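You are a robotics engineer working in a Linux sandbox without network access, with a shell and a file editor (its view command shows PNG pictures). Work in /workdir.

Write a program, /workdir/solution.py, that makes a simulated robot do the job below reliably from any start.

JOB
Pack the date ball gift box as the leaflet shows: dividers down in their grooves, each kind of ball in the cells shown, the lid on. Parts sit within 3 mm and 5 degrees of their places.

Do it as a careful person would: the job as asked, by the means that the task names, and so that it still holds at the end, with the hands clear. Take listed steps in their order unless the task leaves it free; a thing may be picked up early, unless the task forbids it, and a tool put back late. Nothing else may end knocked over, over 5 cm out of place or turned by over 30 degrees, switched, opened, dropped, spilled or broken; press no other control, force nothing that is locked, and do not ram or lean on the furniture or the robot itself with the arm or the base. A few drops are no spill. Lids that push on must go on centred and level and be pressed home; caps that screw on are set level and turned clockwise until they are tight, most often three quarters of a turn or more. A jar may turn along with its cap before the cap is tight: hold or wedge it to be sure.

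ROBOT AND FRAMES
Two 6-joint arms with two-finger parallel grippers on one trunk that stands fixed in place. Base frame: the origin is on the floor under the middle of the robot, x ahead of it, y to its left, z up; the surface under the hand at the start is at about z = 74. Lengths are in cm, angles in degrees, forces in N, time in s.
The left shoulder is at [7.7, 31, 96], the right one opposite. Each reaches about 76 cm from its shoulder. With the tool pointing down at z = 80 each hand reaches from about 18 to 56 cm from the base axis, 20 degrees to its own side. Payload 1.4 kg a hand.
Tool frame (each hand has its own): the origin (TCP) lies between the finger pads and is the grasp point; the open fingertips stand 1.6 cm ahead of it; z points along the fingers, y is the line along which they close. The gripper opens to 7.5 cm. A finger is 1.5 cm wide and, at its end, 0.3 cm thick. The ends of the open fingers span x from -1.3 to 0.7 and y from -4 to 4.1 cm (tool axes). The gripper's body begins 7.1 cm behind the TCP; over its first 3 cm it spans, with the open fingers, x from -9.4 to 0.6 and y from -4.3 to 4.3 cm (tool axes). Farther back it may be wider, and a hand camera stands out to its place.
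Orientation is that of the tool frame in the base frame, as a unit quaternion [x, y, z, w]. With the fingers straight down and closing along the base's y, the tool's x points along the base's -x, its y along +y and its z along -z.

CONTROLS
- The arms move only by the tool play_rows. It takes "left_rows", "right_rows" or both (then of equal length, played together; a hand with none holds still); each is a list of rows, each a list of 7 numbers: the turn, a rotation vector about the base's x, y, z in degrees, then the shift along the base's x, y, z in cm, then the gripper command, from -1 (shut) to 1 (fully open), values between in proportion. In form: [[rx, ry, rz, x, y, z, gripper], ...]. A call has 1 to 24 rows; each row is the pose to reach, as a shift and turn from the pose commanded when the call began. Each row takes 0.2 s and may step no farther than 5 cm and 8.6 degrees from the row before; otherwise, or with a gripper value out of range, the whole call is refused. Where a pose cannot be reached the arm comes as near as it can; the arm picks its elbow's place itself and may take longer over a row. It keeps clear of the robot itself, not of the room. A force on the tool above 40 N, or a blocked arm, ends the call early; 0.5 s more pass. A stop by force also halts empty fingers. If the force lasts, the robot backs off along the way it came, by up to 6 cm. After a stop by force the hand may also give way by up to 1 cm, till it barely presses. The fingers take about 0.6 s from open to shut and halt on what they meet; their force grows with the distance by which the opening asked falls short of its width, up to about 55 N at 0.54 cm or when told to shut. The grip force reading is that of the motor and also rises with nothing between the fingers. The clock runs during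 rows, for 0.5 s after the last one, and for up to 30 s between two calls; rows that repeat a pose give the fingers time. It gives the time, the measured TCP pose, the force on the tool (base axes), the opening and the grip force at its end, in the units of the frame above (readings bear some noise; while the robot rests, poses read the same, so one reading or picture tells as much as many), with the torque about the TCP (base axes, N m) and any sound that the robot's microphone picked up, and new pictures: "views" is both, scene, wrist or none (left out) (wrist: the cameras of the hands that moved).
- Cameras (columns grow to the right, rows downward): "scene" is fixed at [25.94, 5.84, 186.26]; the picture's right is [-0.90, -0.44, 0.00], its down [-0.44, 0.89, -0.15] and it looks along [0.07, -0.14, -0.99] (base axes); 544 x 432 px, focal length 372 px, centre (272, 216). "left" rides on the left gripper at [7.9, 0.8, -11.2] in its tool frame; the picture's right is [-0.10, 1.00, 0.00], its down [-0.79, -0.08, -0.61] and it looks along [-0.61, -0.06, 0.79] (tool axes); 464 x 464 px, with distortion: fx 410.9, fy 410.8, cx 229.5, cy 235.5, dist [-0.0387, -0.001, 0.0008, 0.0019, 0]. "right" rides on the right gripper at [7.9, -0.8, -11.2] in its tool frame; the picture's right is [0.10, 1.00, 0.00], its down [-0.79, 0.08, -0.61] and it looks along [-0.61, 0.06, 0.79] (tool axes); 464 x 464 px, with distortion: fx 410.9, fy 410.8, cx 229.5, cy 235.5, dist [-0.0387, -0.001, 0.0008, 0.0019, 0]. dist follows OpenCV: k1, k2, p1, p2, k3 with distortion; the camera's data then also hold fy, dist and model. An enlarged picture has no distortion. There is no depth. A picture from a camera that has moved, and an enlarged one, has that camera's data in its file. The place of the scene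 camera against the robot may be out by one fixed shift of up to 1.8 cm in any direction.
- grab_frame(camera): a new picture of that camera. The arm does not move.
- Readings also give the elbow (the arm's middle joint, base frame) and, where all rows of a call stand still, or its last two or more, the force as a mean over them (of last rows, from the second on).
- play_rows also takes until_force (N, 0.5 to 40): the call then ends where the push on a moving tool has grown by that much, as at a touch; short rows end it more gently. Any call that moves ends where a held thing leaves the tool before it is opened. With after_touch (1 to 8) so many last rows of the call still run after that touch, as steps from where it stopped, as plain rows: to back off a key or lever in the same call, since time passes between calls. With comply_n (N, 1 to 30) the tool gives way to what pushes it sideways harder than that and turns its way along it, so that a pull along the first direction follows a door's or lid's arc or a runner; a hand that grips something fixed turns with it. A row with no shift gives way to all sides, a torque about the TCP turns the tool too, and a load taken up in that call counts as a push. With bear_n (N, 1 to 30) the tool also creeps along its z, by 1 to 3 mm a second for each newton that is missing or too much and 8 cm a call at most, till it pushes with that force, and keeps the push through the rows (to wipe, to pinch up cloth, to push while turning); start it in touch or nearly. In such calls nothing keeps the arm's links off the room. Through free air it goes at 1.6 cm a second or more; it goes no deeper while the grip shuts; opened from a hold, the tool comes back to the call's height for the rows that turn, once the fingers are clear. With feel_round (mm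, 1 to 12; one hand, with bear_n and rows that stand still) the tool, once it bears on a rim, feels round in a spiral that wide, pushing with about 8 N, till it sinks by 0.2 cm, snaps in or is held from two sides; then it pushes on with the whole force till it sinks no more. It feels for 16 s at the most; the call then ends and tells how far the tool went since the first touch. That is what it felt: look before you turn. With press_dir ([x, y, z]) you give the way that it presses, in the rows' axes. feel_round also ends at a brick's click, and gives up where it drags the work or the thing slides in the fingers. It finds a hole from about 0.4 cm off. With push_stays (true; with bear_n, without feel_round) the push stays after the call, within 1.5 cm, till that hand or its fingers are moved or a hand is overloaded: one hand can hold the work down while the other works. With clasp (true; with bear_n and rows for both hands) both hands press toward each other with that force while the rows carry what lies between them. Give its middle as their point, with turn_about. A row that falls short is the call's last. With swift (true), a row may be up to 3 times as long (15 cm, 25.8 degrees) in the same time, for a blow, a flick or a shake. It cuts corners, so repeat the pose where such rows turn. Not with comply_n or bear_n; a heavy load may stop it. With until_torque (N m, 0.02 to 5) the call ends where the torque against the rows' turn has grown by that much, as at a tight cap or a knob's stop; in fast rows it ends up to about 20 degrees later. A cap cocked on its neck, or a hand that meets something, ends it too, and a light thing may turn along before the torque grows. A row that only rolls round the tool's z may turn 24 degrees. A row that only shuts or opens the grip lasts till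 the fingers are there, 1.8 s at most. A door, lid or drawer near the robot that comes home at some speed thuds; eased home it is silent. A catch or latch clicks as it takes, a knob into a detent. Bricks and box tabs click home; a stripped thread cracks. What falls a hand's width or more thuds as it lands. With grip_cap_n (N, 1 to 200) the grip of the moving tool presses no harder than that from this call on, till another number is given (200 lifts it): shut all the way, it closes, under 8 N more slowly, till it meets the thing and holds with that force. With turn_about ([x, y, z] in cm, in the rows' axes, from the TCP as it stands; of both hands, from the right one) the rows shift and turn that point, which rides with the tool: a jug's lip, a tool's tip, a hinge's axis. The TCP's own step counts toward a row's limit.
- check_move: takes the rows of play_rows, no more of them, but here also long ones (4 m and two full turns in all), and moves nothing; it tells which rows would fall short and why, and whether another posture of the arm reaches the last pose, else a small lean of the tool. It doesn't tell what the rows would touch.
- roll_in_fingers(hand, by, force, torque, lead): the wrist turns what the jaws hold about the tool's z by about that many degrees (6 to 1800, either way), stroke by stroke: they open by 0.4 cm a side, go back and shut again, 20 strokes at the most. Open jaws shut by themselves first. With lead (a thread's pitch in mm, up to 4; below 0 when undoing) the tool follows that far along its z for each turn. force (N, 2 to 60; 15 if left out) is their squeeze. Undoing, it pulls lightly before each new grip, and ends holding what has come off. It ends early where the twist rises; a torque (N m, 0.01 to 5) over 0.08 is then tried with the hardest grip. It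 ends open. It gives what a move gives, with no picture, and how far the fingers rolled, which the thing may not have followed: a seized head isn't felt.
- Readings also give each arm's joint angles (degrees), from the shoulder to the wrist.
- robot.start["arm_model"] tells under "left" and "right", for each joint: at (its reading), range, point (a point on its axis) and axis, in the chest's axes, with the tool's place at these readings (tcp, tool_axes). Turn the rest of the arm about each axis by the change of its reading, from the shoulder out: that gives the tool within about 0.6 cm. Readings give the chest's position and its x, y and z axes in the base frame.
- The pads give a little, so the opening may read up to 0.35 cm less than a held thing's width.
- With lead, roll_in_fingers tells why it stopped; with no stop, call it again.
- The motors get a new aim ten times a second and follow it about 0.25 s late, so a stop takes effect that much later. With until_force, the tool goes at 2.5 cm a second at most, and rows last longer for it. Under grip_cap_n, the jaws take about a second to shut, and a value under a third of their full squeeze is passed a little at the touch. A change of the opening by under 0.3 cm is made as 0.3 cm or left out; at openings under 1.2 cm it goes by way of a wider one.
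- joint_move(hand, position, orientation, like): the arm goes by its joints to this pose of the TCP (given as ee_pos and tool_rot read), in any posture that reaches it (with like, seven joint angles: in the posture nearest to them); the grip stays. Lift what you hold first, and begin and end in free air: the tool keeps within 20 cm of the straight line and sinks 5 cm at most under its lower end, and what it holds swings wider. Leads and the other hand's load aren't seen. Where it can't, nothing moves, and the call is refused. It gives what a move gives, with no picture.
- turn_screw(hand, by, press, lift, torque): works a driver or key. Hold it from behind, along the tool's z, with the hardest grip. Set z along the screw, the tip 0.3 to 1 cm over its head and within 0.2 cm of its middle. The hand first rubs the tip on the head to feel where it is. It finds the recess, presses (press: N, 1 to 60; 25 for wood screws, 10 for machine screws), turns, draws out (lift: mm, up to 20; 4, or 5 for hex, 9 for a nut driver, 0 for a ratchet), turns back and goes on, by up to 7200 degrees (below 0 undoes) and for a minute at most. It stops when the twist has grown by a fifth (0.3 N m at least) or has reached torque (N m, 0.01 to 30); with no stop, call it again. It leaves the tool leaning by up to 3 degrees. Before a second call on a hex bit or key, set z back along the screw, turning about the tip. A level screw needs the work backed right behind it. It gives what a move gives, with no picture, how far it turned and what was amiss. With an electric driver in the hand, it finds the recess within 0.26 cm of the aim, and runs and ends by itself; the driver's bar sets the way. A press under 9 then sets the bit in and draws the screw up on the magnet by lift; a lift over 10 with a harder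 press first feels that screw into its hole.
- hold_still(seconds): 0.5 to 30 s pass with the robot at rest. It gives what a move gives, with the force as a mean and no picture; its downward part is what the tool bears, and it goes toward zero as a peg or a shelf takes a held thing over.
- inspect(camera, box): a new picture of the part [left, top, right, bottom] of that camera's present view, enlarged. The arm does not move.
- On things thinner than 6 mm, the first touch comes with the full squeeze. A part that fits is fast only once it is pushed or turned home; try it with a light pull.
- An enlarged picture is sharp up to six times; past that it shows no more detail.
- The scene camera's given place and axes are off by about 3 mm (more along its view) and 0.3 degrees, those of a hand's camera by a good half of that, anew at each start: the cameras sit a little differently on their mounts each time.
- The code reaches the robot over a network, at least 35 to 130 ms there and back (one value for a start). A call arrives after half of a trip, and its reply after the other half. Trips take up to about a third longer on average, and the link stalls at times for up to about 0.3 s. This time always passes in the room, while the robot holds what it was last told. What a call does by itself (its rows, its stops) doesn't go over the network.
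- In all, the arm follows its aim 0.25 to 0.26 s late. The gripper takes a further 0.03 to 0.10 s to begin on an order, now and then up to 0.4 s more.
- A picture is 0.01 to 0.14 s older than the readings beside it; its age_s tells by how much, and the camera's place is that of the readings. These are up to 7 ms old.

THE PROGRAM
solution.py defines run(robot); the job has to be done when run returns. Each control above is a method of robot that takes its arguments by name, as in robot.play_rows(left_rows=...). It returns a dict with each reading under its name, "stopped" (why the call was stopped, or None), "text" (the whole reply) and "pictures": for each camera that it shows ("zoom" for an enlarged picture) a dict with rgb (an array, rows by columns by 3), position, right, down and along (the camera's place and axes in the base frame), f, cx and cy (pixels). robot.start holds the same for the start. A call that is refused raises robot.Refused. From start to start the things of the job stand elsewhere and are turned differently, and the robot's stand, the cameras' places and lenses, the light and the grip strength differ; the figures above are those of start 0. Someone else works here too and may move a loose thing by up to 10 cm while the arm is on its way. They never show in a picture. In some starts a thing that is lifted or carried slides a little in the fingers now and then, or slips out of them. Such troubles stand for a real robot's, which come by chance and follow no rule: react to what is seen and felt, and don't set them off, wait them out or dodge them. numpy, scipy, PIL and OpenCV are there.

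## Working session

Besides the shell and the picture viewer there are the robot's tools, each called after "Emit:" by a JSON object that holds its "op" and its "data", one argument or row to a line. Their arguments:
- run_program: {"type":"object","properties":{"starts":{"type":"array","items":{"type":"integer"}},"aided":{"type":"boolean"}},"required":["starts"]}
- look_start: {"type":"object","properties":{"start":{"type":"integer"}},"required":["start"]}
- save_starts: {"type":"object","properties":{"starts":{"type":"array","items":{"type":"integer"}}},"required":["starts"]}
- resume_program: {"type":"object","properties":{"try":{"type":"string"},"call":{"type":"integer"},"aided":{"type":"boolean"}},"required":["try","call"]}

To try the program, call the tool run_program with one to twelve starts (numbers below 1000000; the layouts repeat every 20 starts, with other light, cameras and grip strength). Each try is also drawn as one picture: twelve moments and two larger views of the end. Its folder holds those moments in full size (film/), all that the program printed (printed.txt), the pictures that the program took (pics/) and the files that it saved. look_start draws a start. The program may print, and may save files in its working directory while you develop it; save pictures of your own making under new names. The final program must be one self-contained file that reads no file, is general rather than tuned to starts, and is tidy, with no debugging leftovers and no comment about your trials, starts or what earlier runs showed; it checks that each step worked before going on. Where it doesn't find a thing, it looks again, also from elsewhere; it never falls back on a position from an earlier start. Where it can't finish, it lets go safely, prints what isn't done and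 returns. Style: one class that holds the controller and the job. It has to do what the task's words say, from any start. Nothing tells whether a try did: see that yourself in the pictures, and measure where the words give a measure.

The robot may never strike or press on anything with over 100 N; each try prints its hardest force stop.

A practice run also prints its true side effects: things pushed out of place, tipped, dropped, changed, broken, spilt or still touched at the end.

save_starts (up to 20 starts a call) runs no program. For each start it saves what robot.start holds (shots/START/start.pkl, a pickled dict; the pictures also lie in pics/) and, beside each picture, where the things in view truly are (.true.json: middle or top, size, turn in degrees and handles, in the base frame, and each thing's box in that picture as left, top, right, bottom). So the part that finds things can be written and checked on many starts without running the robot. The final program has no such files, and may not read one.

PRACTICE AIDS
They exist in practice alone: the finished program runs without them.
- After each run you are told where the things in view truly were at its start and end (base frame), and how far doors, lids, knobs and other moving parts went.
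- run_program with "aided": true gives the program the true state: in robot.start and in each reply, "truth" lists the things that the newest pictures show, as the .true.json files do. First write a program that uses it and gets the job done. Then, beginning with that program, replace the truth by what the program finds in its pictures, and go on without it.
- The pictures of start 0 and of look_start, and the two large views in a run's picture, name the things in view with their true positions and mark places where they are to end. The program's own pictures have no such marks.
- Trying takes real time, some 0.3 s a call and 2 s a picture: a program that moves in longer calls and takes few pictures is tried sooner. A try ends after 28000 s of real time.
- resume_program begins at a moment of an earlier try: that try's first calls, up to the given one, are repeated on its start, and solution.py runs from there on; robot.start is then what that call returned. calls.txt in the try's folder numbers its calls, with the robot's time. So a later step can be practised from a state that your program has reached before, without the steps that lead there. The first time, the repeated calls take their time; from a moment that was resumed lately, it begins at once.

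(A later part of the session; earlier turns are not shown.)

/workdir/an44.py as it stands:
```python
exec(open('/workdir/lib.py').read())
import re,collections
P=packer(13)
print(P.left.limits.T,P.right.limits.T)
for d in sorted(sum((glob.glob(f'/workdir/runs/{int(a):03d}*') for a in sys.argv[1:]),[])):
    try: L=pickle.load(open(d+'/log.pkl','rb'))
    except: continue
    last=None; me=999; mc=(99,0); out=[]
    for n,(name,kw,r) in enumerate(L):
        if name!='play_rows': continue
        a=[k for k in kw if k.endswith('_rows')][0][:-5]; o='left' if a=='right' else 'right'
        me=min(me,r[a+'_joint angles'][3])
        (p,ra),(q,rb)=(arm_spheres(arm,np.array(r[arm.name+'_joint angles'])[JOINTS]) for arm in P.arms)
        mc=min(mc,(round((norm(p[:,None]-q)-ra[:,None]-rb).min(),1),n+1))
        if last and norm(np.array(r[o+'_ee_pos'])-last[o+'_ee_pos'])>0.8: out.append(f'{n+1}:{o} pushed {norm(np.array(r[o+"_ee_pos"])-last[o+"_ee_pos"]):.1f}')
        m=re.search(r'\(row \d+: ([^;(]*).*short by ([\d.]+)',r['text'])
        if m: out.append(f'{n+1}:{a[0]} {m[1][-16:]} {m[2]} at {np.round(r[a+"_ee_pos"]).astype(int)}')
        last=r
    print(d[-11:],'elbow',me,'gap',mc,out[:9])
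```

View /workdir/v/m.png

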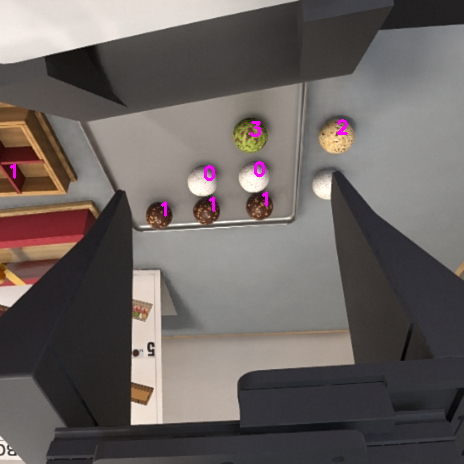

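Emit:
{"op": "run_program", "data": {
  "starts": [40,47,50,52,53,41,42,43],
  "aided": true
}}

```text
start 40: the program ran to its end; ended at 1300 s after 838 calls; force stops 0; side effects: none; picture: runs/039_start40/film.png
truly, at the start (base frame, cm): wooden gift box middle [42.3, -14.3, 75.5], turned -84.0 degrees; long divider middle [42.2, -37.5, 76.3], turned -4.0 degrees; short divider middle [42.0, -40.6, 76.3], turned -4.0 degrees; short divider middle [41.7, -43.7, 76.3], turned -4.0 degrees; short divider middle [41.5, -46.8, 76.3], turned -4.0 degrees; short divider middle [41.3, -49.9, 76.3], turned -4.0 degrees; short divider middle [41.0, -53.0, 76.3], turned -4.0 degrees; coconut ball middle [54.0, 23.8, 76.0], turned -134.0 degrees; plain date ball middle [57.1, 18.1, 76.0], turned 174.0 degrees; sesame ball middle [35.6, 21.6, 76.0], turned -72.0 degrees; pistachio ball middle [42.1, 21.1, 76.0], turned -6.0 degrees; coconut ball middle [54.9, 29.7, 75.6], turned 33.0 degrees; plain date ball middle [40.9, 29.7, 75.6], turned 136.0 degrees; sesame ball middle [35.6, 15.4, 76.0], turned 110.0 degrees; pistachio ball middle [42.3, 15.7, 76.0], turned -67.0 degrees; coconut ball middle [42.5, 10.2, 76.0], turned -76.0 degrees
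truly, at the end (base frame, cm): wooden gift box middle [41.7, -14.4, 75.5], turned -85.0 degrees; long divider middle [41.7, -14.4, 75.9], turned 95.0 degrees; short divider middle [42.6, -23.6, 75.9], turned 6.0 degrees; short divider middle [42.1, -19.0, 75.9], turned 5.0 degrees; short divider middle [41.7, -14.4, 75.9], turned 5.0 degrees; short divider middle [41.2, -9.9, 75.9], turned 5.0 degrees; short divider middle [40.8, -5.3, 75.9], turned 5.0 degrees; coconut ball middle [39.0, -12.4, 76.4], turned -133.0 degrees; plain date ball middle [39.5, -16.8, 76.4], turned 47.0 degrees; sesame ball middle [40.1, -21.6, 76.4], turned -120.0 degrees; pistachio ball middle [40.5, -26.0, 76.4], turned -71.0 degrees; coconut ball middle [44.7, -21.1, 76.5], turned 6.0 degrees; plain date ball middle [45.1, -25.6, 76.4], turned 101.0 degrees; sesame ball middle [38.2, -3.2, 76.4], turned 92.0 degrees; pistachio ball middle [44.1, -16.6, 76.4], turned -97.0 degrees; coconut ball middle [42.8, -2.8, 76.4], turned -88.0 degrees
cpu 82 calls 838

start 47: the program ran to its end; ended at 1048 s after 705 calls; force stops 0; side effects: none; picture: runs/039_start47/film.png
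truly, at the start (base frame, cm): wooden gift box middle [37.7, 1.3, 75.5], turned -86.0 degrees; long divider middle [42.3, -22.6, 76.3], turned 10.0 degrees; short divider middle [42.8, -25.6, 76.3], turned 10.0 degrees; short divider middle [43.4, -28.7, 76.3], turned 10.0 degrees; short divider middle [43.9, -31.7, 76.3], turned 10.0 degrees; short divider middle [44.4, -34.8, 76.3], turned 10.0 degrees; short divider middle [45.0, -37.8, 76.3], turned 10.0 degrees; coconut ball middle [52.2, 44.9, 75.6], turned 164.0 degrees; plain date ball middle [52.0, 36.6, 76.0], turned -164.0 degrees; sesame ball middle [30.6, 36.6, 76.0], turned -72.0 degrees; pistachio ball middle [28.6, 44.3, 75.6], turned 144.0 degrees; coconut ball middle [37.4, 35.2, 76.0], turned 139.0 degrees; plain date ball middle [48.9, 30.2, 76.0], turned 88.0 degrees; sesame ball middle [38.1, 43.1, 75.6], turned -72.0 degrees; pistachio ball middle [30.9, 29.5, 76.0], turned -156.0 degrees; coconut ball middle [43.3, 24.4, 76.0], turned -8.0 degrees
truly, at the end (base frame, cm): wooden gift box middle [36.8, 0.7, 75.5], turned -86.0 degrees; long divider middle [36.7, 0.7, 75.9], turned 94.0 degrees; short divider middle [37.4, -8.5, 75.9], turned 4.0 degrees; short divider middle [37.1, -3.9, 75.9], turned 4.0 degrees; short divider middle [36.7, 0.7, 75.9], turned 4.0 degrees; short divider middle [36.4, 5.3, 75.9], turned 4.0 degrees; short divider middle [36.2, 9.9, 75.9], turned 4.0 degrees; coconut ball middle [33.9, 2.9, 76.4], turned 70.0 degrees; plain date ball middle [52.0, 36.6, 76.0], turned -164.0 degrees; sesame ball middle [39.0, 3.1, 76.4], turned -131.0 degrees; pistachio ball middle [35.1, -10.7, 76.4], turned 22.0 degrees; coconut ball middle [38.1, 12.3, 76.4], turned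 101.0 degrees; plain date ball middle [38.5, 7.8, 76.4], turned 52.0 degrees; sesame ball middle [34.8, -6.3, 76.4], turned 153.0 degrees; pistachio ball middle [34.0, 7.5, 76.4], turned 165.0 degrees; coconut ball middle [39.4, -6.0, 76.4], turned -2.0 degrees
Stopped: the hand could not be brought over a cell. Not done: the near row, the lid.
 cpu 74 calls 705

start 50: the program ran to its end; ended at 1034 s after 584 calls; force stops 0; side effects: none; picture: runs/039_start50/film.png
truly, at the start (base frame, cm): wooden gift box middle [32.2, -11.1, 75.5], turned -85.0 degrees; long divider middle [35.0, -30.7, 76.3], turned 4.0 degrees; short divider middle [35.2, -33.8, 76.3], turned 4.0 degrees; short divider middle [35.4, -36.9, 76.3], turned 4.0 degrees; short divider middle [35.6, -39.9, 76.3], turned 4.0 degrees; short divider middle [35.8, -43.0, 76.3], turned 4.0 degrees; short divider middle [36.0, -46.1, 76.3], turned 4.0 degrees; coconut ball middle [38.2, 26.3, 76.0], turned 96.0 degrees; plain date ball middle [23.6, 25.5, 76.0], turned 2.0 degrees; sesame ball middle [28.8, 27.1, 76.0], turned 101.0 degrees; pistachio ball middle [30.1, 33.1, 75.7], turned -120.0 degrees; coconut ball middle [43.8, 34.8, 75.6], turned -95.0 degrees; plain date ball middle [43.9, 20.2, 76.0], turned 88.0 degrees; sesame ball middle [25.6, 20.4, 76.0], turned 110.0 degrees; pistachio ball middle [32.3, 20.7, 76.0], turned -67.0 degrees; coconut ball middle [38.5, 20.9, 76.0], turned 1.0 degrees
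truly, at the end (base frame, cm): wooden gift box middle [31.4, -11.5, 75.5], turned -84.0 degrees; long divider middle [31.4, -11.5, 75.9], turned 96.0 degrees; short divider middle [32.3, -20.6, 75.9], turned 6.0 degrees; short divider middle [31.9, -16.1, 75.9], turned 5.0 degrees; short divider middle [31.4, -11.5, 75.9], turned 6.0 degrees; short divider middle [30.9, -6.9, 75.9], turned 6.0 degrees; short divider middle [30.5, -2.3, 75.9], turned 6.0 degrees; coconut ball middle [34.2, -18.1, 76.4], turned 43.0 degrees; plain date ball middle [23.6, 25.5, 76.0], turned 2.0 degrees; sesame ball middle [28.8, 27.1, 76.0], turned 101.0 degrees; pistachio ball middle [30.1, 33.1, 75.7], turned -120.0 degrees; coconut ball middle [43.8, 34.8, 75.6], turned -95.0 degrees; plain date ball middle [32.9, -4.2, 76.4], turned 49.0 degrees; sesame ball middle [33.3, -8.9, 76.4], turned 141.0 degrees; pistachio ball middle [28.4, -4.6, 76.4], turned -102.0 degrees; coconut ball middle [32.6, 0.2, 76.4], turned -32.0 degrees
Stopped: the hand could not be brought over a cell. Not done: the near row, the lid.
 cpu 76 calls 584

start 52: the program ran to its end; ended at 1120 s after 743 calls; force stops 0; side effects: none; picture: runs/039_start52/film.png
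truly, at the start (base frame, cm): wooden gift box middle [33.1, -8.7, 75.5], turned -91.0 degrees; long divider middle [38.0, -32.3, 76.3], turned -3.0 degrees; short divider middle [37.9, -35.4, 76.3], turned -3.0 degrees; short divider middle [37.7, -38.5, 76.3], turned -3.0 degrees; short divider middle [37.5, -41.6, 76.3], turned -3.0 degrees; short divider middle [37.3, -44.7, 76.3], turned -3.0 degrees; short divider middle [37.1, -47.8, 76.3], turned -3.0 degrees; coconut ball middle [38.2, 26.3, 76.0], turned 96.0 degrees; plain date ball middle [31.5, 15.4, 76.0], turned 130.0 degrees; sesame ball middle [25.3, 29.2, 76.0], turned 115.0 degrees; pistachio ball middle [44.1, 25.6, 76.0], turned -165.0 degrees; coconut ball middle [37.2, 19.9, 76.0], turned -77.0 degrees; plain date ball middle [43.9, 20.2, 76.0], turned 87.0 degrees; sesame ball middle [25.6, 20.4, 76.0], turned 110.0 degrees; pistachio ball middle [41.8, 34.8, 75.6], turned 31.0 degrees; coconut ball middle [38.3, 14.4, 76.0], turned -8.0 degrees
truly, at the end (base frame, cm): wooden gift box middle [32.0, -9.3, 75.5], turned -91.0 degrees; long divider middle [32.0, -9.3, 75.9], turned 89.0 degrees; short divider middle [31.8, -18.4, 75.9], turned -1.0 degrees; short divider middle [31.9, -13.9, 75.9], turned -1.0 degrees; short divider middle [32.0, -9.3, 75.9], turned -1.0 degrees; short divider middle [32.1, -4.7, 75.9], turned -1.0 degrees; short divider middle [32.2, -0.1, 75.9], turned -1.0 degrees; coconut ball middle [29.6, -6.8, 76.4], turned 44.0 degrees; plain date ball middle [34.5, -2.4, 76.4], turned 125.0 degrees; sesame ball middle [29.6, -16.1, 76.4], turned 146.0 degrees; pistachio ball middle [34.2, -11.5, 76.4], turned 146.0 degrees; coconut ball middle [34.1, -16.3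, 76.4], turned -118.0 degrees; plain date ball middle [29.7, -11.4, 76.4], turned 38.0 degrees; sesame ball middle [30.0, 2.3, 76.4], turned 101.0 degrees; pistachio ball middle [29.5, -20.6, 76.4], turned -88.0 degrees; coconut ball middle [34.6, 2.3, 76.4], turned -26.0 degrees
cpu 66 calls 743

start 53: the program ran to its end; ended at 1085 s after 703 calls; force stops 0; side effects: none; picture: runs/039_start53/film.png
truly, at the start (base frame, cm): wooden gift box middle [42.1, -1.3, 75.5], turned -90.0 degrees; long divider middle [44.8, -21.2, 76.3], turned 4.0 degrees; short divider middle [45.0, -24.3, 76.3], turned 4.0 degrees; short divider middle [45.2, -27.4, 76.3], turned 4.0 degrees; short divider middle [45.4, -30.5, 76.3], turned 4.0 degrees; short divider middle [45.6, -33.6, 76.3], turned 4.0 degrees; short divider middle [45.8, -36.7, 76.3], turned 4.0 degrees; coconut ball middle [51.2, 35.6, 76.0], turned 100.0 degrees; plain date ball middle [57.0, 36.5, 76.0], turned 84.0 degrees; sesame ball middle [39.4, 44.9, 75.6], turned -13.0 degrees; pistachio ball middle [42.1, 36.1, 76.0], turned -6.0 degrees; coconut ball middle [44.9, 43.6, 75.6], turned -76.0 degrees; plain date ball middle [53.0, 43.1, 75.7], turned -18.0 degrees; sesame ball middle [34.5, 28.1, 76.0], turned 38.0 degrees; pistachio ball middle [43.7, 31.1, 76.0], turned 8.0 degrees; coconut ball middle [48.3, 24.4, 76.0], turned -8.0 degrees
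truly, at the end (base frame, cm): wooden gift box middle [41.0, -1.9, 75.5], turned -90.0 degrees; long divider middle [41.0, -1.9, 75.9], turned 90.0 degrees; short divider middle [40.9, -11.1, 75.9], turned 0.0 degrees; short divider middle [41.0, -6.5, 75.9], turned 0.0 degrees; short divider middle [41.0, -1.9, 75.9], turned 0.0 degrees; short divider middle [41.0, 2.7, 75.9], turned 0.0 degrees; short divider middle [41.1, 7.3, 75.9], turned 0.0 degrees; coconut ball middle [43.2, -8.8, 76.4], turned 46.0 degrees; plain date ball middle [38.7, -4.2, 76.4], turned 74.0 degrees; sesame ball middle [38.7, 9.7, 76.4], turned -85.0 degrees; pistachio ball middle [38.8, 5.0, 76.4], turned -53.0 degrees; coconut ball middle [38.8, 0.5, 76.4], turned 146.0 degrees; plain date ball middle [43.3, -13.4, 76.4], turned -158.0 degrees; sesame ball middle [43.3, 0.4, 76.4], turned 3.0 degrees; pistachio ball middle [43.4, -4.3, 76.4], turned -37.0 degrees; coconut ball middle [43.2, 9.6, 76.4], turned -43.0 degrees
cpu 77 calls 703

start 41: the program ran to its end; ended at 1781 s after 873 calls; force stops 0; side effects: none; picture: runs/039_start41/film.png
truly, at the start (base frame, cm): wooden gift box middle [32.6, -3.3, 75.5], turned -93.0 degrees; long divider middle [33.5, -26.8, 76.3], turned 10.0 degrees; short divider middle [34.0, -29.9, 76.3], turned 10.0 degrees; short divider middle [34.5, -33.0, 76.3], turned 10.0 degrees; short divider middle [35.1, -36.0, 76.3], turned 10.0 degrees; short divider middle [35.6, -39.1, 76.3], turned 10.0 degrees; short divider middle [36.1, -42.1, 76.3], turned 10.0 degrees; coconut ball middle [38.2, 31.3, 76.0], turned 96.0 degrees; plain date ball middle [43.6, 31.7, 76.0], turned 48.0 degrees; sesame ball middle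 [23.0, 19.9, 76.0], turned 1.0 degrees; pistachio ball middle [32.1, 31.1, 76.0], turned -6.0 degrees; coconut ball middle [38.4, 25.6, 76.0], turned -127.0 degrees; plain date ball middle [43.9, 25.2, 76.0], turned 87.0 degrees; sesame ball middle [25.6, 25.4, 76.0], turned 110.0 degrees; pistachio ball middle [23.9, 30.8, 76.0], turned 11.0 degrees; coconut ball middle [40.8, 39.6, 75.6], turned -179.0 degrees
truly, at the end (base frame, cm): wooden gift box middle [31.8, -3.9, 75.5], turned -92.0 degrees; long divider middle [31.8, -3.9, 75.9], turned 88.0 degrees; short divider middle [31.4, -13.1, 75.9], turned -2.0 degrees; short divider middle [31.6, -8.5, 75.9], turned -2.0 degrees; short divider middle [31.8, -3.9, 75.9], turned -2.0 degrees; short divider middle [32.0, 0.7, 75.9], turned -2.0 degrees; short divider middle [32.1, 5.3, 75.9], turned -2.0 degrees; coconut ball middle [33.8, -10.9, 76.4], turned 40.0 degrees; plain date ball middle [29.3, -6.0, 76.4], turned 20.0 degrees; sesame ball middle [29.2, -10.7, 76.4], turned 16.0 degrees; pistachio ball middle [33.9, -6.2, 76.4], turned -29.0 degrees; coconut ball middle [34.6, 7.4, 76.4], turned -156.0 degrees; plain date ball middle [33.6, -15.5, 76.4], turned 38.0 degrees; sesame ball middle [34.3, -1.7, 76.4], turned 120.0 degrees; pistachio ball middle [29.9, 3.2, 76.4], turned -45.0 degrees; coconut ball middle [29.5, -1.4, 76.4], turned 67.0 degrees
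Stopped: the lid could not be set in. Not done: the lid.
 cpu 142 calls 873

start 42: the program ran to its end; ended at 1079 s after 711 calls; force stops 0; side effects: none; picture: runs/039_start42/film.png
truly, at the start (base frame, cm): wooden gift box middle [38.0, 0.7, 75.5], turned -94.0 degrees; long divider middle [43.4, -20.3, 76.3], turned -5.0 degrees; short divider middle [43.2, -23.4, 76.3], turned -5.0 degrees; short divider middle [42.9, -26.4, 76.3], turned -5.0 degrees; short divider middle [42.6, -29.5, 76.3], turned -5.0 degrees; short divider middle [42.4, -32.6, 76.3], turned -5.0 degrees; short divider middle [42.1, -35.7, 76.3], turned -5.0 degrees; coconut ball middle [50.5, 31.6, 76.0], turned 30.0 degrees; plain date ball middle [44.1, 44.8, 75.6], turned -95.0 degrees; sesame ball middle [35.6, 44.9, 75.6], turned 163.0 degrees; pistachio ball middle [36.9, 38.8, 76.0], turned -106.0 degrees; coconut ball middle [48.4, 37.2, 76.0], turned 90.0 degrees; plain date ball middle [28.7, 38.2, 76.0], turned 142.0 degrees; sesame ball middle [30.6, 30.4, 76.0], turned 110.0 degrees; pistachio ball middle [37.3, 30.7, 76.0], turned -67.0 degrees; coconut ball middle [43.3, 24.4, 76.0], turned -8.0 degrees
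truly, at the end (base frame, cm): wooden gift box middle [37.3, 0.2, 75.5], turned -93.0 degrees; long divider middle [37.3, 0.2, 75.9], turned 87.0 degrees; short divider middle [36.8, -9.0, 75.9], turned -3.0 degrees; short divider middle [37.0, -4.4, 75.9], turned -3.0 degrees; short divider middle [37.2, 0.2, 75.9], turned -3.0 degrees; short divider middle [37.5, 4.8, 75.9], turned -3.0 degrees; short divider middle [37.8, 9.4, 75.9], turned -3.0 degrees; coconut ball middle [39.1, -6.9, 76.4], turned -20.0 degrees; plain date ball middle [39.8, 7.1, 76.4], turned -179.0 degrees; sesame ball middle [34.5, -6.4, 76.4], turned 72.0 degrees; pistachio ball middle [34.3, -11.2, 76.4], turned 119.0 degrees; coconut ball middle [35.0, 2.7, 76.4], turned 24.0 degrees; plain date ball middle [34.8, -1.8, 76.4], turned 59.0 degrees; sesame ball middle [35.6, 11.9, 76.4], turned 80.0 degrees; pistachio ball middle [35.6, 7.3, 76.4], turned -105.0 degrees; coconut ball middle [40.2, 11.6, 76.4], turned -15.0 degrees
cpu 72 calls 711

start 43: the program ran to its end; ended at 1128 s after 716 calls; force stops 0; side effects: none; picture: runs/039_start43/film.png
truly, at the start (base frame, cm): wooden gift box middle [43.1, -8.7, 75.5], turned -93.0 degrees; long divider middle [40.8, -32.7, 76.3], turned 8.0 degrees; short divider middle [41.2, -35.8, 76.3], turned 8.0 degrees; short divider middle [41.7, -38.8, 76.3], turned 8.0 degrees; short divider middle [42.1, -41.9, 76.3], turned 8.0 degrees; short divider middle [42.5, -45.0, 76.3], turned 8.0 degrees; short divider middle [42.9, -48.0, 76.3], turned 8.0 degrees; coconut ball middle [48.2, 26.3, 76.0], turned 96.0 degrees; plain date ball middle [55.3, 27.5, 76.0], turned 76.0 degrees; sesame ball middle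 [35.6, 26.6, 76.0], turned -72.0 degrees; pistachio ball middle [52.2, 14.7, 76.0], turned 151.0 degrees; coconut ball middle [42.1, 34.1, 75.6], turned 12.0 degrees; plain date ball middle [43.2, 27.8, 76.0], turned -93.0 degrees; sesame ball middle [35.6, 20.4, 76.0], turned 110.0 degrees; pistachio ball middle [52.8, 33.9, 75.6], turned -124.0 degrees; coconut ball middle [36.0, 34.3, 75.6], turned 107.0 degrees
truly, at the end (base frame, cm): wooden gift box middle [42.2, -8.9, 75.5], turned -93.0 degrees; long divider middle [42.2, -8.9, 75.9], turned 87.0 degrees; short divider middle [41.8, -18.1, 75.9], turned -3.0 degrees; short divider middle [41.9, -13.5, 75.9], turned -3.0 degrees; short divider middle [42.1, -9.0, 75.9], turned -2.0 degrees; short divider middle [42.4, -4.3, 75.9], turned -2.0 degrees; short divider middle [42.6, 0.3, 75.9], turned -3.0 degrees; coconut ball middle [45.0, 2.5, 76.4], turned 65.0 degrees; plain date ball middle [39.9, -11.1, 76.4], turned 56.0 degrees; sesame ball middle [39.5, -15.8, 76.4], turned -80.0 degrees; pistachio ball middle [40.1, -1.9, 76.4], turned 124.0 degrees; coconut ball middle [40.0, -6.4, 76.4], turned -103.0 degrees; plain date ball middle [44.1, -20.5, 76.4], turned -114.0 degrees; sesame ball middle [40.2, 2.7, 76.4], turned 89.0 degrees; pistachio ball middle [39.4, -20.3, 76.4], turned 115.0 degrees; coconut ball middle [44.0, -15.9, 76.4], turned 1.0 degrees
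cpu 80 calls 716
```

```bash
cd /workdir && python3 summ.py 39; python3 an44.py 39 | tail -8; grep -h tips runs/039_*/dev.txt | grep -v gathered
```

```text
039_start40 18:D0(74 p3 2N) 92:D1(33 2N) 125:D2(38 2N) 163:D3(41 2N) 204:D4(36 2N) 240:D5(75 p3 5N) 315:B2r28(24 0.17) 339:B0l28(29 0.12/0.19) 368:B1l35(22 0.01) 390:B3r35(77 0.79/0.93 0.72/0.77 0.33/0.32 0.17/0.11) 467:R0(15) 482:B4r28(32 0.04/0.11) 514:R1(14) 528:B5r28(28 0.05/0.21) 556:B6l21(27 0.18/0.21) 583:B7l28(23 0.13) 606:B10r35(30 0.17/0.15) 636:B8l28(27 0.21/0.23) 663:R3(14) 677:B11r28(25 0.15/0.10) 702:R1(17) 719:B9r28(73 0.64/0.65 0.56/0.59 0.24/0.09) 792:LID(46 p2 2N)
039_start41 18:D0(41 2N) 59:D1(45 2N) 104:D2(30 2N) 134:D3(38 2N) 172:D4(36 2N) 208:D5(37 2N) 245:B0l0(28 0.14/0.15) 273:B1l7(46 0.35/0.31 0.12) 319:B2l7(24 0.06/0.12) 343:B4l28(27 0.11/0.07) 370:B3l21(27 0.19/0.14) 397:B5l35(26 0.11/0.10) 423:B7l-7(42 !1 0.57/0.47 0.17/0.20) 465:B6l0(30 0.05) 495:B8l0(25 0.18/0.15) 520:B9l14(33 0.20/0.17) 553:B11l21(30 0.16) 583:R2(14) 597:B10l21(27 0.06/0.06) 624:LID(249)
   Stopped: the lid could not be set in. Not done: the lid.
039_start42 18:D0(42 2N) 60:D1(37 2N) 97:D2(36 2N) 133:D3(45 2N) 178:D4(29 2N) 207:D5(46 2N) 253:B0l7(26 0.09/0.14) 279:B3l21(29 0.05) 308:B2l14(22 0.22) 330:B1l7(27 0.25/0.28) 357:B4l28(34 0.11/0.14) 391:B5l35(34 0.20/0.23) 425:B6l0(50 0.85/0.92 0.12/0.09) 475:B7l0(27 0.20/0.25) 502:B8l14(41 0.42/0.50 0.16/0.22) 543:B10l21(35 0.18/0.22) 578:B11l21(53 0.83/0.95 0.04/0.12) 631:B9l0(22 0.26/0.29) 653:LID(58 p2 2N)
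039_start43 18:D0(44 2N) 62:D1(35 2N) 97:D2(32 2N) 129:D3(36 2N) 165:D4(40 2N) 205:D5(54 5N) 259:B0l21(26 0.13/0.17) 285:B2l35(24 0.17) 309:B1l28(23 0.06) 332:B3l35(45 0.61 0.13) 377:B4l35(29 0.16/0.04) 406:R1(14) 420:B5r35(30 0.14/0.20) 450:B6l14(23 0.24/0.32) 473:B7l21(22 0.12/0.16) 495:B8l21(61 0.30/0.34 0.11/0.09) 556:B10l35(14 !1 miss) 570:B10l35(35 0.08/0.14) 605:B9l21(26 0.07/0.12) 631:B11l35(31 0.07/0.10) 662:LID(54 p2 2N)
039_start47 17:D0(51 2N) 68:D1(43 2N) 111:D2(38 2N) 149:D3(39 2N) 188:D4(49 11N) 237:D5(53 2N) 290:B0l0(26 0.16/0.19) 316:B1l7(48 0.13/0.13) 364:B2l7(28 0.12/0.08) 392:B3l14(28 0.26) 420:B4l21(26 0.15/0.17) 446:B5l28(24 0.19/0.22) 470:B6l0(23 0.27/0.22) 493:B7l0(46 0.78/0.87 0.04/0.08) 539:B10l14(51 0.30/0.32 0.12/0.19) 590:B11l28(38 !1 0.21/0.31) 628:B8l21(77 wf 0.38/0.45)
   Stopped: the hand could not be brought over a cell. Not done: the near row, the lid.
039_start50 18:D0(63 2N) 81:D1(41 2N) 122:D2(38 2N) 160:D3(43 2N) 203:D4(32 2N) 235:D5(40 2N) 275:B0l7(37 0.00/0.12) 312:B1l14(34 0.25/0.21) 346:B3r28(30 0.12) 376:B2l21(28 0.19/0.17) 404:B4l35(25 0.18/0.21) 429:B5l35(32 0.20) 461:B7l7(123 0.29/0.28)
   Stopped: the hand could not be brought over a cell. Not done: the near row, the lid.
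039_start52 18:D0(49 2N) 67:D1(36 2N) 103:D2(41 2N) 144:D3(31 2N) 175:D4(32 2N) 207:D5(95 p3 2N) 302:B0l7(29 0.11/0.14) 331:B1l14(24 0.04/0.14) 355:B2r21(27 0.17) 382:B3l28(35 0.17/0.21) 417:B4l35(25 0.16/0.10) 442:B5r35(63 0.28/0.26 0.09/0.04) 505:B6l0(28 0.06/0.06) 533:B8l14(32 0.23/0.29) 565:B7l0(22 0.07) 587:B9l28(21 0.06/0.16) 608:B10l28(44 0.51/0.57 0.04/0.06) 652:B11l35(27 0.11/0.16) 679:LID(64 p2 5N)
039_start53 18:D0(48 2N) 66:D1(45 2N) 111:D2(30 2N) 141:D3(42 5N) 183:D4(34 2N) 217:D5(45 2N) 262:B2l21(37 0.05/0.00) 299:B0l7(30 0.16/0.10) 329:B3l28(35 0.05/0.14) 364:B4l35(27 0.16/0.10) 391:B1l28(30 0.15/0.28) 421:B5l28(30 0.06/0.10) 451:B7l7(27 0.01/0.10) 478:B6l0(22 0.14/0.10) 500:B11l35(23 0.21) 523:B8l7(36 0.12/0.14) 559:B10l14(56 0.28 0.12) 615:B9l35(23 0.15/0.00) 638:LID(65 5N)
039_start40 elbow 48.9 gap (np.float64(6.5), 661) []
039_start41 elbow 47.8 gap (np.float64(5.2), 581) ["432:r the robot's body 2.5 at [ 20 -19  96]"]
039_start42 elbow 34.0 gap (np.float64(5.5), 686) []
039_start43 elbow 39.7 gap (np.float64(5.1), 77) ["561:l the robot's body 1.0 at [31 27 83]"]
039_start47 elbow 40.7 gap (np.float64(5.0), 85) ["593:l the robot's body 0.4 at [26 23 93]"]
039_start50 elbow 46.9 gap (np.float64(6.3), 141) []
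039_start52 elbow 56.3 gap (np.float64(4.7), 120) []
039_start53 elbow 32.4 gap (np.float64(5.7), 449) []
tips [-0.05  0.08 -0.05] [-0.05  0.15 -0.05] [-0.05  0.08 -0.05]
tips [ 0.08  0.03 -0.  ] [0. 0. 0.] [ 0.08  0.03 -0.  ]
tips [-0.1   0.13  0.1 ] [0. 0. 0.] [-0.08  0.13  0.05]
tips [0.07 0.2  0.2 ] [0. 0. 0.] [0.05 0.22 0.22]
tips [ 0.1   0.12 -0.17] [0. 0. 0.] [ 0.1   0.12 -0.17]
tips [-0.02  0.    0.05] [-0.    0.   -0.02] [0.   0.   0.03]
tips [ 0.18 -0.02  0.12] [0. 0. 0.] [ 0.2  -0.02  0.12]
tips [-0.18  0.07  0.28] [-0.  0.  0.] [-0.18  0.07  0.27]
tips [ 0.32  0.38 -0.35] [0. 0. 0.] [ 0.3   0.38 -0.33]
tips [ 0.1  -0.17  0.  ] [0. 0. 0.] [ 0.1  -0.17  0.  ]
tips [-0.02  0.07 -0.08] [0. 0. 0.] [-0.03  0.07 -0.07]
tips [ 0.22  0.13 -0.17] [-0.05  0.    0.  ] [ 0.22  0.13 -0.17]
tips [ 0.   -0.03 -0.08] [0. 0. 0.] [-0.02 -0.03 -0.07]
tips [ 0.17  0.   -0.45] [0. 0. 0.] [ 0.15  0.   -0.42]
tips [-0.03  0.3  -0.12] [0. 0. 0.] [-0.03  0.3  -0.12]
tips [ 0.12 -0.03 -0.05] [ 0.   -0.02  0.03] [ 0.12 -0.03 -0.05]
```

```bash
cd /workdir && awk '/== checkpoint 628/{f=1} f' runs/039_start47/dev.txt | cut -c1-170 | sed -n '18,75p'
```

```text
 fit326 c643 0.1s box:113/0.78 sho:1/0.25 r=0.75[ 0.07  0.08  0.01  0.03 -0.   -0.04]
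 fit327 c643 0.0s box:39/0.80 sho:3/0.60 r=0.78[ 0.47  0.33 -1.54 -0.34  0.21 -0.39]
 fit328 c643 0.1s box:104/0.76 sho:2/0.40 r=0.72[ 0.01 -0.03 -0.02 -0.01  0.   -0.02]
 fit329 c643 0.0s box:38/0.73 sho:0/0.00 r=0.71[ 0.31  0.2  -1.53 -0.36 -0.34 -0.37]
 fit330 c643 0.1s box:107/0.63 sho:0/0.00 r=0.60[ 0.09 -0.03 -0.03 -0.01 -0.03 -0.04]
 fit331 c643 0.0s box:121/0.80 sho:1/0.20 r=0.75[ 0.03  0.01  0.01  0.   -0.01 -0.01]
 fit332 c645 0.1s box:272/0.89 sho:5/0.56 l=0.92[-0.31  0.03  0.41  0.02 -0.01  0.4 ] r=0.83[-0.01  0.05 -0.03  0.01  0.02 -0.01]
align 3.95 [-1.14  0.08  0.  ]
  l c646 dq[ 0.    0.    0.    0.    0.   -0.35] err[-0.02 -0.2   0.18 -0.1   0.18 -0.24] xyz[0.04 0.08 0.06] sd -0.16 1.07
  l c647 dq[ 0.    3.38  0.   -2.81  0.    0.74] err[-0.05  0.02  0.08  0.1   0.02  0.15] xyz[-0.05  0.09 -0.05] sd -0.16 1.07
align 0.95 [-0.25  0.11  0.  ]
  l c648 dq[ 0.   -0.43  0.    0.04  0.1   0.  ] err[-0.09 -0.11 -0.    0.27 -0.1   0.  ] xyz[-0.03  0.08  0.05] sd -0.12 1.04
  l c649 dq[ 0.    0.41  0.   -0.97 -0.5  -0.73] err[ 0.07  0.2  -0.01 -0.14  0.07  0.04] xyz[-0.01 -0.03 -0.11] sd -0.18 1.0
align 1.0 [0.07 0.03 0.  ]
 fit333 c651 0.1s box:264/0.89 sho:2/0.33 l=0.92[-0.05 -0.01 -0.18 -0.04 -0.04 -0.02] r=0.81[ 0.04  0.01  0.02  0.01  0.01 -0.02]
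align 1.0 [ 0.13 -0.07  0.  ]
  l c652 dq[ 0.   -0.51  0.   -0.38  0.    0.  ] err[-0.2   0.16  0.19 -0.18 -0.01 -0.1 ] xyz[ 0.03  0.17 -0.17] sd -0.22 1.04
  l c653 dq[ 0.    0.14  0.    0.88  0.   -0.65] err[-0.02 -0.    0.15 -0.46  0.11  0.14] xyz[ 0.09 -0.04 -0.02] sd -0.22 1.04
align 1.01 [0.01 0.14 0.  ]
  l c654 dq[ 0.   -0.45  0.    0.    0.29  0.  ] err[ 0.03  0.09 -0.06  0.08 -0.01  0.1 ] xyz[-0.03 -0.01 -0.04] sd -0.24 1.06
  l c655 dq[ 0.    0.21  0.    0.   -0.59  0.52] err[ 0.04  0.07  0.28 -0.07  0.02 -0.13] xyz[-0.14  0.12 -0.16] sd -0.26 1.04
align 0.95 [-0.11 -0.01  0.  ]
 fit334 c657 0.1s box:260/0.88 sho:1/0.25 l=0.92[ 0.03 -0.06 -0.13 -0.02 -0.04 -0.  ] r=0.82[ 0.02  0.01  0.03  0.   -0.02  0.01]
align 0.95 [-0.06 -0.1   0.  ]
  l c658 dq[0.   0.95 0.   0.   0.   0.  ] err[-0.02 -0.05  0.26 -0.09  0.06  0.06] xyz[-0.07  0.11 -0.07] sd -0.26 1.04
  l c660 dq[-0.   -5.56 -3.68  9.24  0.   -0.  ] err[-0.07 -0.25 -0.03  0.15  0.03 -0.11] xyz[0.05 0.04 0.16] sd -0.18 0.99
 fit335 c662 0.2s box:317/0.91 sho:6/0.46 l=0.90[-0.11  0.13  0.04 -0.06 -0.04 -0.05] r=0.87[-0.04 -0.05 -0.01 -0.01  0.02  0.01]
rests 1.1421884737290002 [-0.38  0.04  0.06] true [-0.44  0.1   0.  ]
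gather 8 [-0.38  0.04  0.06]
  l c664 dq[  3.79  17.76 -23.51  25.34   0.23 -37.93] err[-0.09 -0.25  0.3  -0.06 -0.23 -0.18] xyz[-0.05  0.07  0.04] sd -0.1 1.04
 fit336 c665 0.0s box:46/1.00 sho:2/1.00 r=0.94[ 0.   -0.    0.   -0.09 -0.08  0.01]
 fit337 c665 0.1s box:109/0.79 sho:1/0.50 r=0.78[ 0.01 -0.03  0.01 -0.01 -0.01 -0.01]
 fit338 c665 0.0s box:39/0.78 sho:2/0.50 r=0.70[ 0.09  0.1  -0.05  0.09  0.18  0.02]
 fit339 c665 0.1s box:95/0.72 sho:1/0.25 r=0.65[ 0.06  0.15  0.07  0.06 -0.03  0.01]
 fit340 c665 0.0s box:36/0.77 sho:0/0.00 r=0.69[ 0.23  0.22 -1.52 -0.19  0.2   0.02]
 fit341 c665 0.1s box:94/0.60 sho:0/0.00 r=0.57[-0.03  0.   -0.05 -0.    0.03 -0.  ]
 fit342 c665 0.0s box:110/0.80 sho:1/0.50 r=0.79[-0.02 -0.01 -0.   -0.    0.01 -0.  ]
 fit343 c667 0.2s box:193/0.77 sho:2/1.00 l=0.57[-0.32  0.58  0.78  0.25  0.08  0.12] r=0.84[ 0.    0.03 -0.   -0.05 -0.   -0.02]
align 4.04 [-0.98 -0.46  0.  ]
  l c668 dq[-0.02  0.    0.    0.    0.    0.  ] err[-0.36 -0.25  0.28 -0.08 -0.06 -0.12] xyz[0.12 0.22 0.06] sd -0.1 1.04
  l c669 dq[ 0.66  2.94  0.   -2.16  0.    0.  ] err[ 0.15 -0.34  0.1  -0.24 -0.    0.1 ] xyz[ 0.01 -0.17  0.17] sd 0.0 1.11
align 1.27 [-0.04 -0.15  0.  ]
  l c670 dq[ 0.   -0.04  0.13  0.   -0.28  0.  ] err[-0.17 -0.08  0.42  0.1  -0.1  -0.11] xyz[-0.11  0.27 -0.09] sd 0.03 1.09
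  l c671 dq[ 0.    0.38 -0.82  0.    0.7   0.  ] err[-0.12  0.12 -0.15 -0.01 -0.08 -0.  ] xyz[ 0.08 -0.01 -0.03] sd -0.01 1.07
align 1.13 [-0.08  0.14  0.  ]
  l c672 dq[-0.1   0.    0.    0.    0.   -0.11] err[-0.03 -0.03 -0.13  0.13 -0.04 -0.08] xyz[ 0.03 -0.02  0.07] sd -0.01 1.07
  l c673 dq[0.33 0.   0.   0.   0.   0.58] err[-0.01 -0.01 -0.35 -0.04 -0.01 -0.08] xyz[ 0.16 -0.17  0.12] sd -0.01 1.07
align 1.41 [0.17 0.13 0.  ]
  l c674 dq[0.   0.   0.46 0.   0.   0.  ] err[-0.06 -0.04 -0.11  0.07  0.03 -0.1 ] xyz[0.08 0.   0.07] sd -0.01 1.07
align 1.28 [-0.02  0.06 -0.  ]
 fit344 c676 0.1s box:162/0.71 sho:2/1.00 l=0.50[-0.06 -0.01 -0.1   0.01 -0.06 -0.03] r=0.76[ 0.02  0.02  0.13 -0.01  0.05 -0.05]
watch failed
  l c677 dq[ 0.39 -3.19  1.4   1.1   0.81  0.11] err[0.03 0.11 0.1  0.03 0.14 0.13] xyz[-0.06  0.09 -0.1 ] sd -0.04 1.05
 fit345 c678 0.0s box:43/0.96 sho:1/0.50 r=0.86[-0.02 -0.15  0.08 -0.14 -0.03 -0.03]
 fit346 c678 0.1s box:98/0.72 sho:0/0.00 r=0.69[ 0.01  0.06  0.01  0.03  0.   -0.  ]
 fit347 c678 0.0s box:34/0.72 sho:0/0.00 r=0.62[ 0.04 -0.05  0.01  0.22  0.21  0.01]
 fit348 c678 0.1s box:79/0.52 sho:0/0.00 r=0.50[-0.02  0.15 -0.04  0.05  0.01 -0.  ]
 fit349 c678 0.0s box:38/0.76 sho:5/1.00 r=0.70[ 0.07  0.02  0.06  0.07  0.24 -0.03]
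```

```bash
cd /workdir && awk '/== checkpoint 461/{f=1} f' runs/039_start50/dev.txt | cut -c1-170 | grep -v '^ fit' | sed -n '18,70p'
```

```text
  l c478 dq[ 0.    0.    0.    0.   -0.04  0.  ] err[-0.08 -0.1   0.05 -0.09 -0.07  0.08] xyz[ 0.04 -0.01  0.05] sd -0.18 1.03
  l c479 dq[0.   0.   0.   0.   0.67 0.  ] err[-0.08 -0.02  0.08 -0.11 -0.38  0.  ] xyz[-0.04 -0.04 -0.02] sd -0.18 1.03
align 1.17 [ 0.08 -0.01  0.  ]
align 1.09 [ 0.03 -0.14 -0.  ]
  l c482 dq[ 0.    0.    0.    0.   -0.15  0.  ] err[ 0.05 -0.02  0.04 -0.15  0.11  0.05] xyz[ 0.02 -0.04 -0.01] sd -0.17 1.03
  l c483 dq[0.   0.   0.   0.   0.49 0.  ] err[-0.04  0.01  0.2  -0.1  -0.01  0.01] xyz[-0.02  0.08 -0.08] sd -0.17 1.03
align 0.97 [ 0.03 -0.01  0.  ]
align 0.97 [-0.04  0.    0.  ]
  l c486 dq[0.   0.97 0.   0.   0.   0.  ] err[-0.09  0.08 -0.    0.11 -0.04  0.01] xyz[ 0.01  0.08 -0.05] sd -0.17 1.03
  l c488 dq[ 0.   -3.91 -4.15  8.06 -0.    0.  ] err[-0.1   0.09  0.12 -0.18 -0.   -0.1 ] xyz[ 0.06  0.05 -0.11] sd -0.19 1.05
rests 0.8957429654316587 [-0.1   0.27  0.1 ] true [0.04 0.28 0.  ]
gather 7 [-0.1   0.27  0.1 ]
  l c493 dq[-99.6  -29.88   6.19  28.83  -0.59 -42.81] err[-0.1   0.41  0.34 -0.32 -0.06  0.02] xyz[-0.    0.04 -0.34] sd -0.31 0.97
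  r c494 dq[ 52.43  58.13 -25.06 -28.36  33.28  89.67] err[-0.09  0.3  -0.53  0.42 -0.03 -0.18] xyz[0.11 0.02 0.03] sd -0.03 0.5
  l c495 dq[129.87 -34.68  40.46 -27.05  26.07  91.37] err[ 0.23  0.05 -0.07  0.58  0.29  0.23] xyz[-0.02  0.18 -0.01] sd -0.32 0.96
  r c498 dq[-89.35 -23.15 -12.14  34.83  -0.08 -52.92] err[ 0.12  0.12 -0.22  0.26  0.01  0.02] xyz[0.03 0.05 0.05] sd -0.07 0.47
  l c499 dq[-25.78  59.06 -67.85  21.64 -21.34 -16.61] err[ 0.15 -0.68  0.74 -0.24  0.09  0.32] xyz[-0.17  0.1   0.15] sd -0.11 1.09
  l c502 dq[-105.14  -24.69   27.2     4.88   -5.15  -75.66] err[-0.05  0.37 -0.52  0.24  0.09 -0.28] xyz[0.05 0.14 0.04] sd -0.22 1.02
  r c503 dq[ 89.36  22.67  12.96 -35.53   0.14  53.08] err[-0.09 -0.08 -0.24  0.25 -0.53 -0.09] xyz[-0.02  0.12  0.15] sd -0.04 0.49
  l c504 dq[130.43 -34.21  40.75 -27.15  25.98  92.05] err[-0.46  0.42  0.3  -0.7  -0.29 -0.26] xyz[ 0.11 -0.12 -0.26] sd -0.34 0.94
  r c507 dq[-89.35 -22.77 -12.41  34.98   0.42 -53.02] err[-0.33 -0.09  0.05  0.14  0.38 -0.68] xyz[-0.26 -0.18  0.05] sd -0.02 0.5
  l c508 dq[-25.45  58.2  -67.28  22.16 -20.72 -16.36] err[ 0.36 -0.72  1.27 -1.05  0.5   0.36] xyz[-0.13 -0.05 -0.06] sd -0.12 1.08
  l c511 dq[-104.86  -24.08   25.71    6.32   -5.49  -75.47] err[ 0.08  0.48 -0.61  0.28  0.1   0.06] xyz[0.12 0.09 0.03] sd -0.27 0.98
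  r c512 dq[ 89.8   22.88  12.69 -35.41  -0.19  53.79] err[ 0.11 -0.04 -0.01  0.04 -0.43  0.51] xyz[-0.16  0.16  0.04] sd -0.0 0.51
  l c513 dq[130.24 -34.37  40.94 -27.22  25.97  91.65] err[-0.12 -0.14  0.26  0.32 -0.42 -0.15] xyz[-0.08  0.24 -0.15] sd -0.22 1.01
  r c516 dq[-89.55 -22.8  -12.67  35.24   0.31 -53.62] err[-0.11  0.1   0.06 -0.14  0.32 -0.38] xyz[-0.08 -0.16 -0.06] sd -0.03 0.49
  l c517 dq[-25.73  58.84 -67.38  21.29 -20.59 -16.43] err[ 0.04 -0.1   0.19 -0.24  0.09  0.02] xyz[ 0.01 -0.03 -0.02] sd -0.18 1.03
  l c520 dq[-104.58  -24.85   27.07    5.38   -5.1   -75.16] err[-0.07  0.12 -0.15  0.16  0.29 -0.05] xyz[-0.09  0.09  0.03] sd -0.22 1.0
  r c521 dq[ 89.58  22.7   12.61 -35.1   -0.17  53.48] err[-0.07 -0.15 -0.16  0.39 -0.34 -0.28] xyz[-0.04  0.01  0.17] sd 0.01 0.52
  l c522 dq[130.37 -34.12  40.55 -27.17  25.74  91.74] err[ 0.82  0.17 -0.01  0.35  0.35  0.76] xyz[-0.25  0.02 -0.06] sd -0.26 0.97
  r c524 dq[ 0.06  0.06  0.15 -0.41  0.34  0.28] err[ 0.01 -0.14  0.25 -0.2   0.07  0.12] xyz[-0.02 -0.03 -0.01] sd 0.05 0.55
  r c527 dq[-89.44 -22.69 -12.85  35.45  -0.19 -53.22] err[ 0.16 -0.19  0.27 -0.24  0.48  0.22] xyz[-0.05 -0.02 -0.  ] sd 0.11 0.59
  l c528 dq[-26.66  58.55 -67.18  21.3  -21.37 -17.31] err[-0.43 -0.84  0.3   0.11 -0.33 -0.19] xyz[0.12 0.26 0.46] sd -0.05 1.11
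  l c531 dq[-104.14  -24.03   26.82    5.14   -4.74  -74.96] err[ 0.22  0.54 -0.8   0.26 -0.08  0.16] xyz[0.27 0.06 0.07] sd -0.21 1.0
  r c532 dq[ 89.36  22.99  12.46 -35.02  -0.26  52.88] err[-0.12  0.23  0.2  -0.25 -0.21 -0.29] xyz[-0.04 -0.08 -0.2 ] sd 0.04 0.54
  l c533 dq[130.13 -34.5   41.17 -27.27  26.16  91.53] err[-0.62  0.27  0.09 -0.44 -0.41 -0.64] xyz[ 0.16 -0.06 -0.13] sd -0.29 0.95
  r c536 dq[-89.3  -23.12 -12.82  35.5    0.19 -52.82] err[ 0.05 -0.25  0.25  0.09  0.39  0.03] xyz[-0.17  0.04  0.05] sd 0.11 0.59
  l c537 dq[-25.27  58.44 -67.29  22.18 -20.59 -15.91] err[ 0.03  0.42 -1.11  0.45  0.06 -0.09] xyz[ 0.1  -0.19  0.19] sd -0.41 0.86
  l c540 dq[-104.54  -25.43   28.41    4.65   -5.07  -75.05] err[-0.07  0.04 -0.05 -0.11  0.1   0.19] xyz[0.   0.08 0.  ] sd -0.41 0.86
  r c541 dq[ 89.41  22.98  12.53 -35.43  -0.29  53.09] err[ 0.05  0.02  0.02  0.16 -0.4   0.2 ] xyz[-0.17  0.05  0.01] sd 0.1 0.59
  l c542 dq[130.37 -33.96  40.44 -26.96  25.93  91.52] err[ 0.03 -0.14 -0.09  0.62 -0.13 -0.02] xyz[-0.06  0.21  0.03] sd -0.36 0.88
  r c545 dq[-89.52 -22.88 -12.67  35.12   0.3  -53.32] err[ 0.06  0.04 -0.57  0.48  0.19  0.03] xyz[ 0.   -0.03  0.24] sd 0.09 0.58
  l c546 dq[-25.93  58.86 -67.04  20.98 -20.92 -16.55] err[ 0.04 -0.85  1.14 -0.7   0.   -0.05] xyz[-0.09  0.1   0.09] sd -0.14 1.02
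  l c549 dq[-104.57  -24.01   26.01    5.87   -5.04  -75.05] err[-0.02  0.46 -0.58  0.53  0.16 -0.13] xyz[-0.01  0.07  0.05] sd -0.28 0.93
  r c550 dq[ 89.42  22.71  13.31 -35.77  -0.03  53.08] err[ 0.1   0.34 -0.18  0.04 -0.22  0.11] xyz[-0.09  0.1  -0.12] sd -0.01 0.51
  l c551 dq[130.33 -34.36  40.87 -27.45  25.84  91.81] err[ 0.2   0.01  0.86 -0.68  0.09  0.29] xyz[-0.07  0.05 -0.39] sd -0.27 0.93
  r c553 dq[-0.09 -0.35  0.11 -0.    0.32 -0.11] err[-0.17  0.22 -0.21  0.02 -0.04 -0.19] xyz[ 0.12 -0.02 -0.05] sd -0.08 0.47
  r c556 dq[-89.26 -23.06 -12.37  35.21  -0.08 -52.92] err[ 0.11 -0.2   0.51 -0.49  0.42  0.21] xyz[-0.05 -0.03 -0.11] sd -0.02 0.51
  l c557 dq[-26.11  58.62 -67.93  22.22 -21.13 -16.81] err[ 0.05 -0.41 -0.05  0.18 -0.01 -0.09] xyz[-0.06  0.04  0.3 ] sd -0.15 1.01
  l c560 dq[-104.57  -24.49   27.18    5.1    -5.    -75.07] err[-0.15  0.23 -0.08 -0.52 -0.11  0.08] xyz[ 0.16  0.2  -0.11] sd -0.21 0.97
  r c561 dq[ 89.31  23.02  12.15 -34.85  -0.29  52.9 ] err[-0.05 -0.06  0.07  0.09 -0.4   0.  ] xyz[-0.11  0.01  0.03] sd -0.0 0.52
  l c562 dq[130.44 -34.15  40.33 -26.4   26.14  91.6 ] err[-0.61  0.14  0.19 -0.29 -0.3  -0.51] xyz[ 0.17  0.04 -0.14] sd -0.25 0.94
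  r c565 dq[-89.4  -22.78 -12.72  35.18   0.29 -53.11] err[-0.3   0.21 -0.51  0.18  0.21  0.02] xyz[-0.06 -0.23  0.12] sd -0.06 0.48
```

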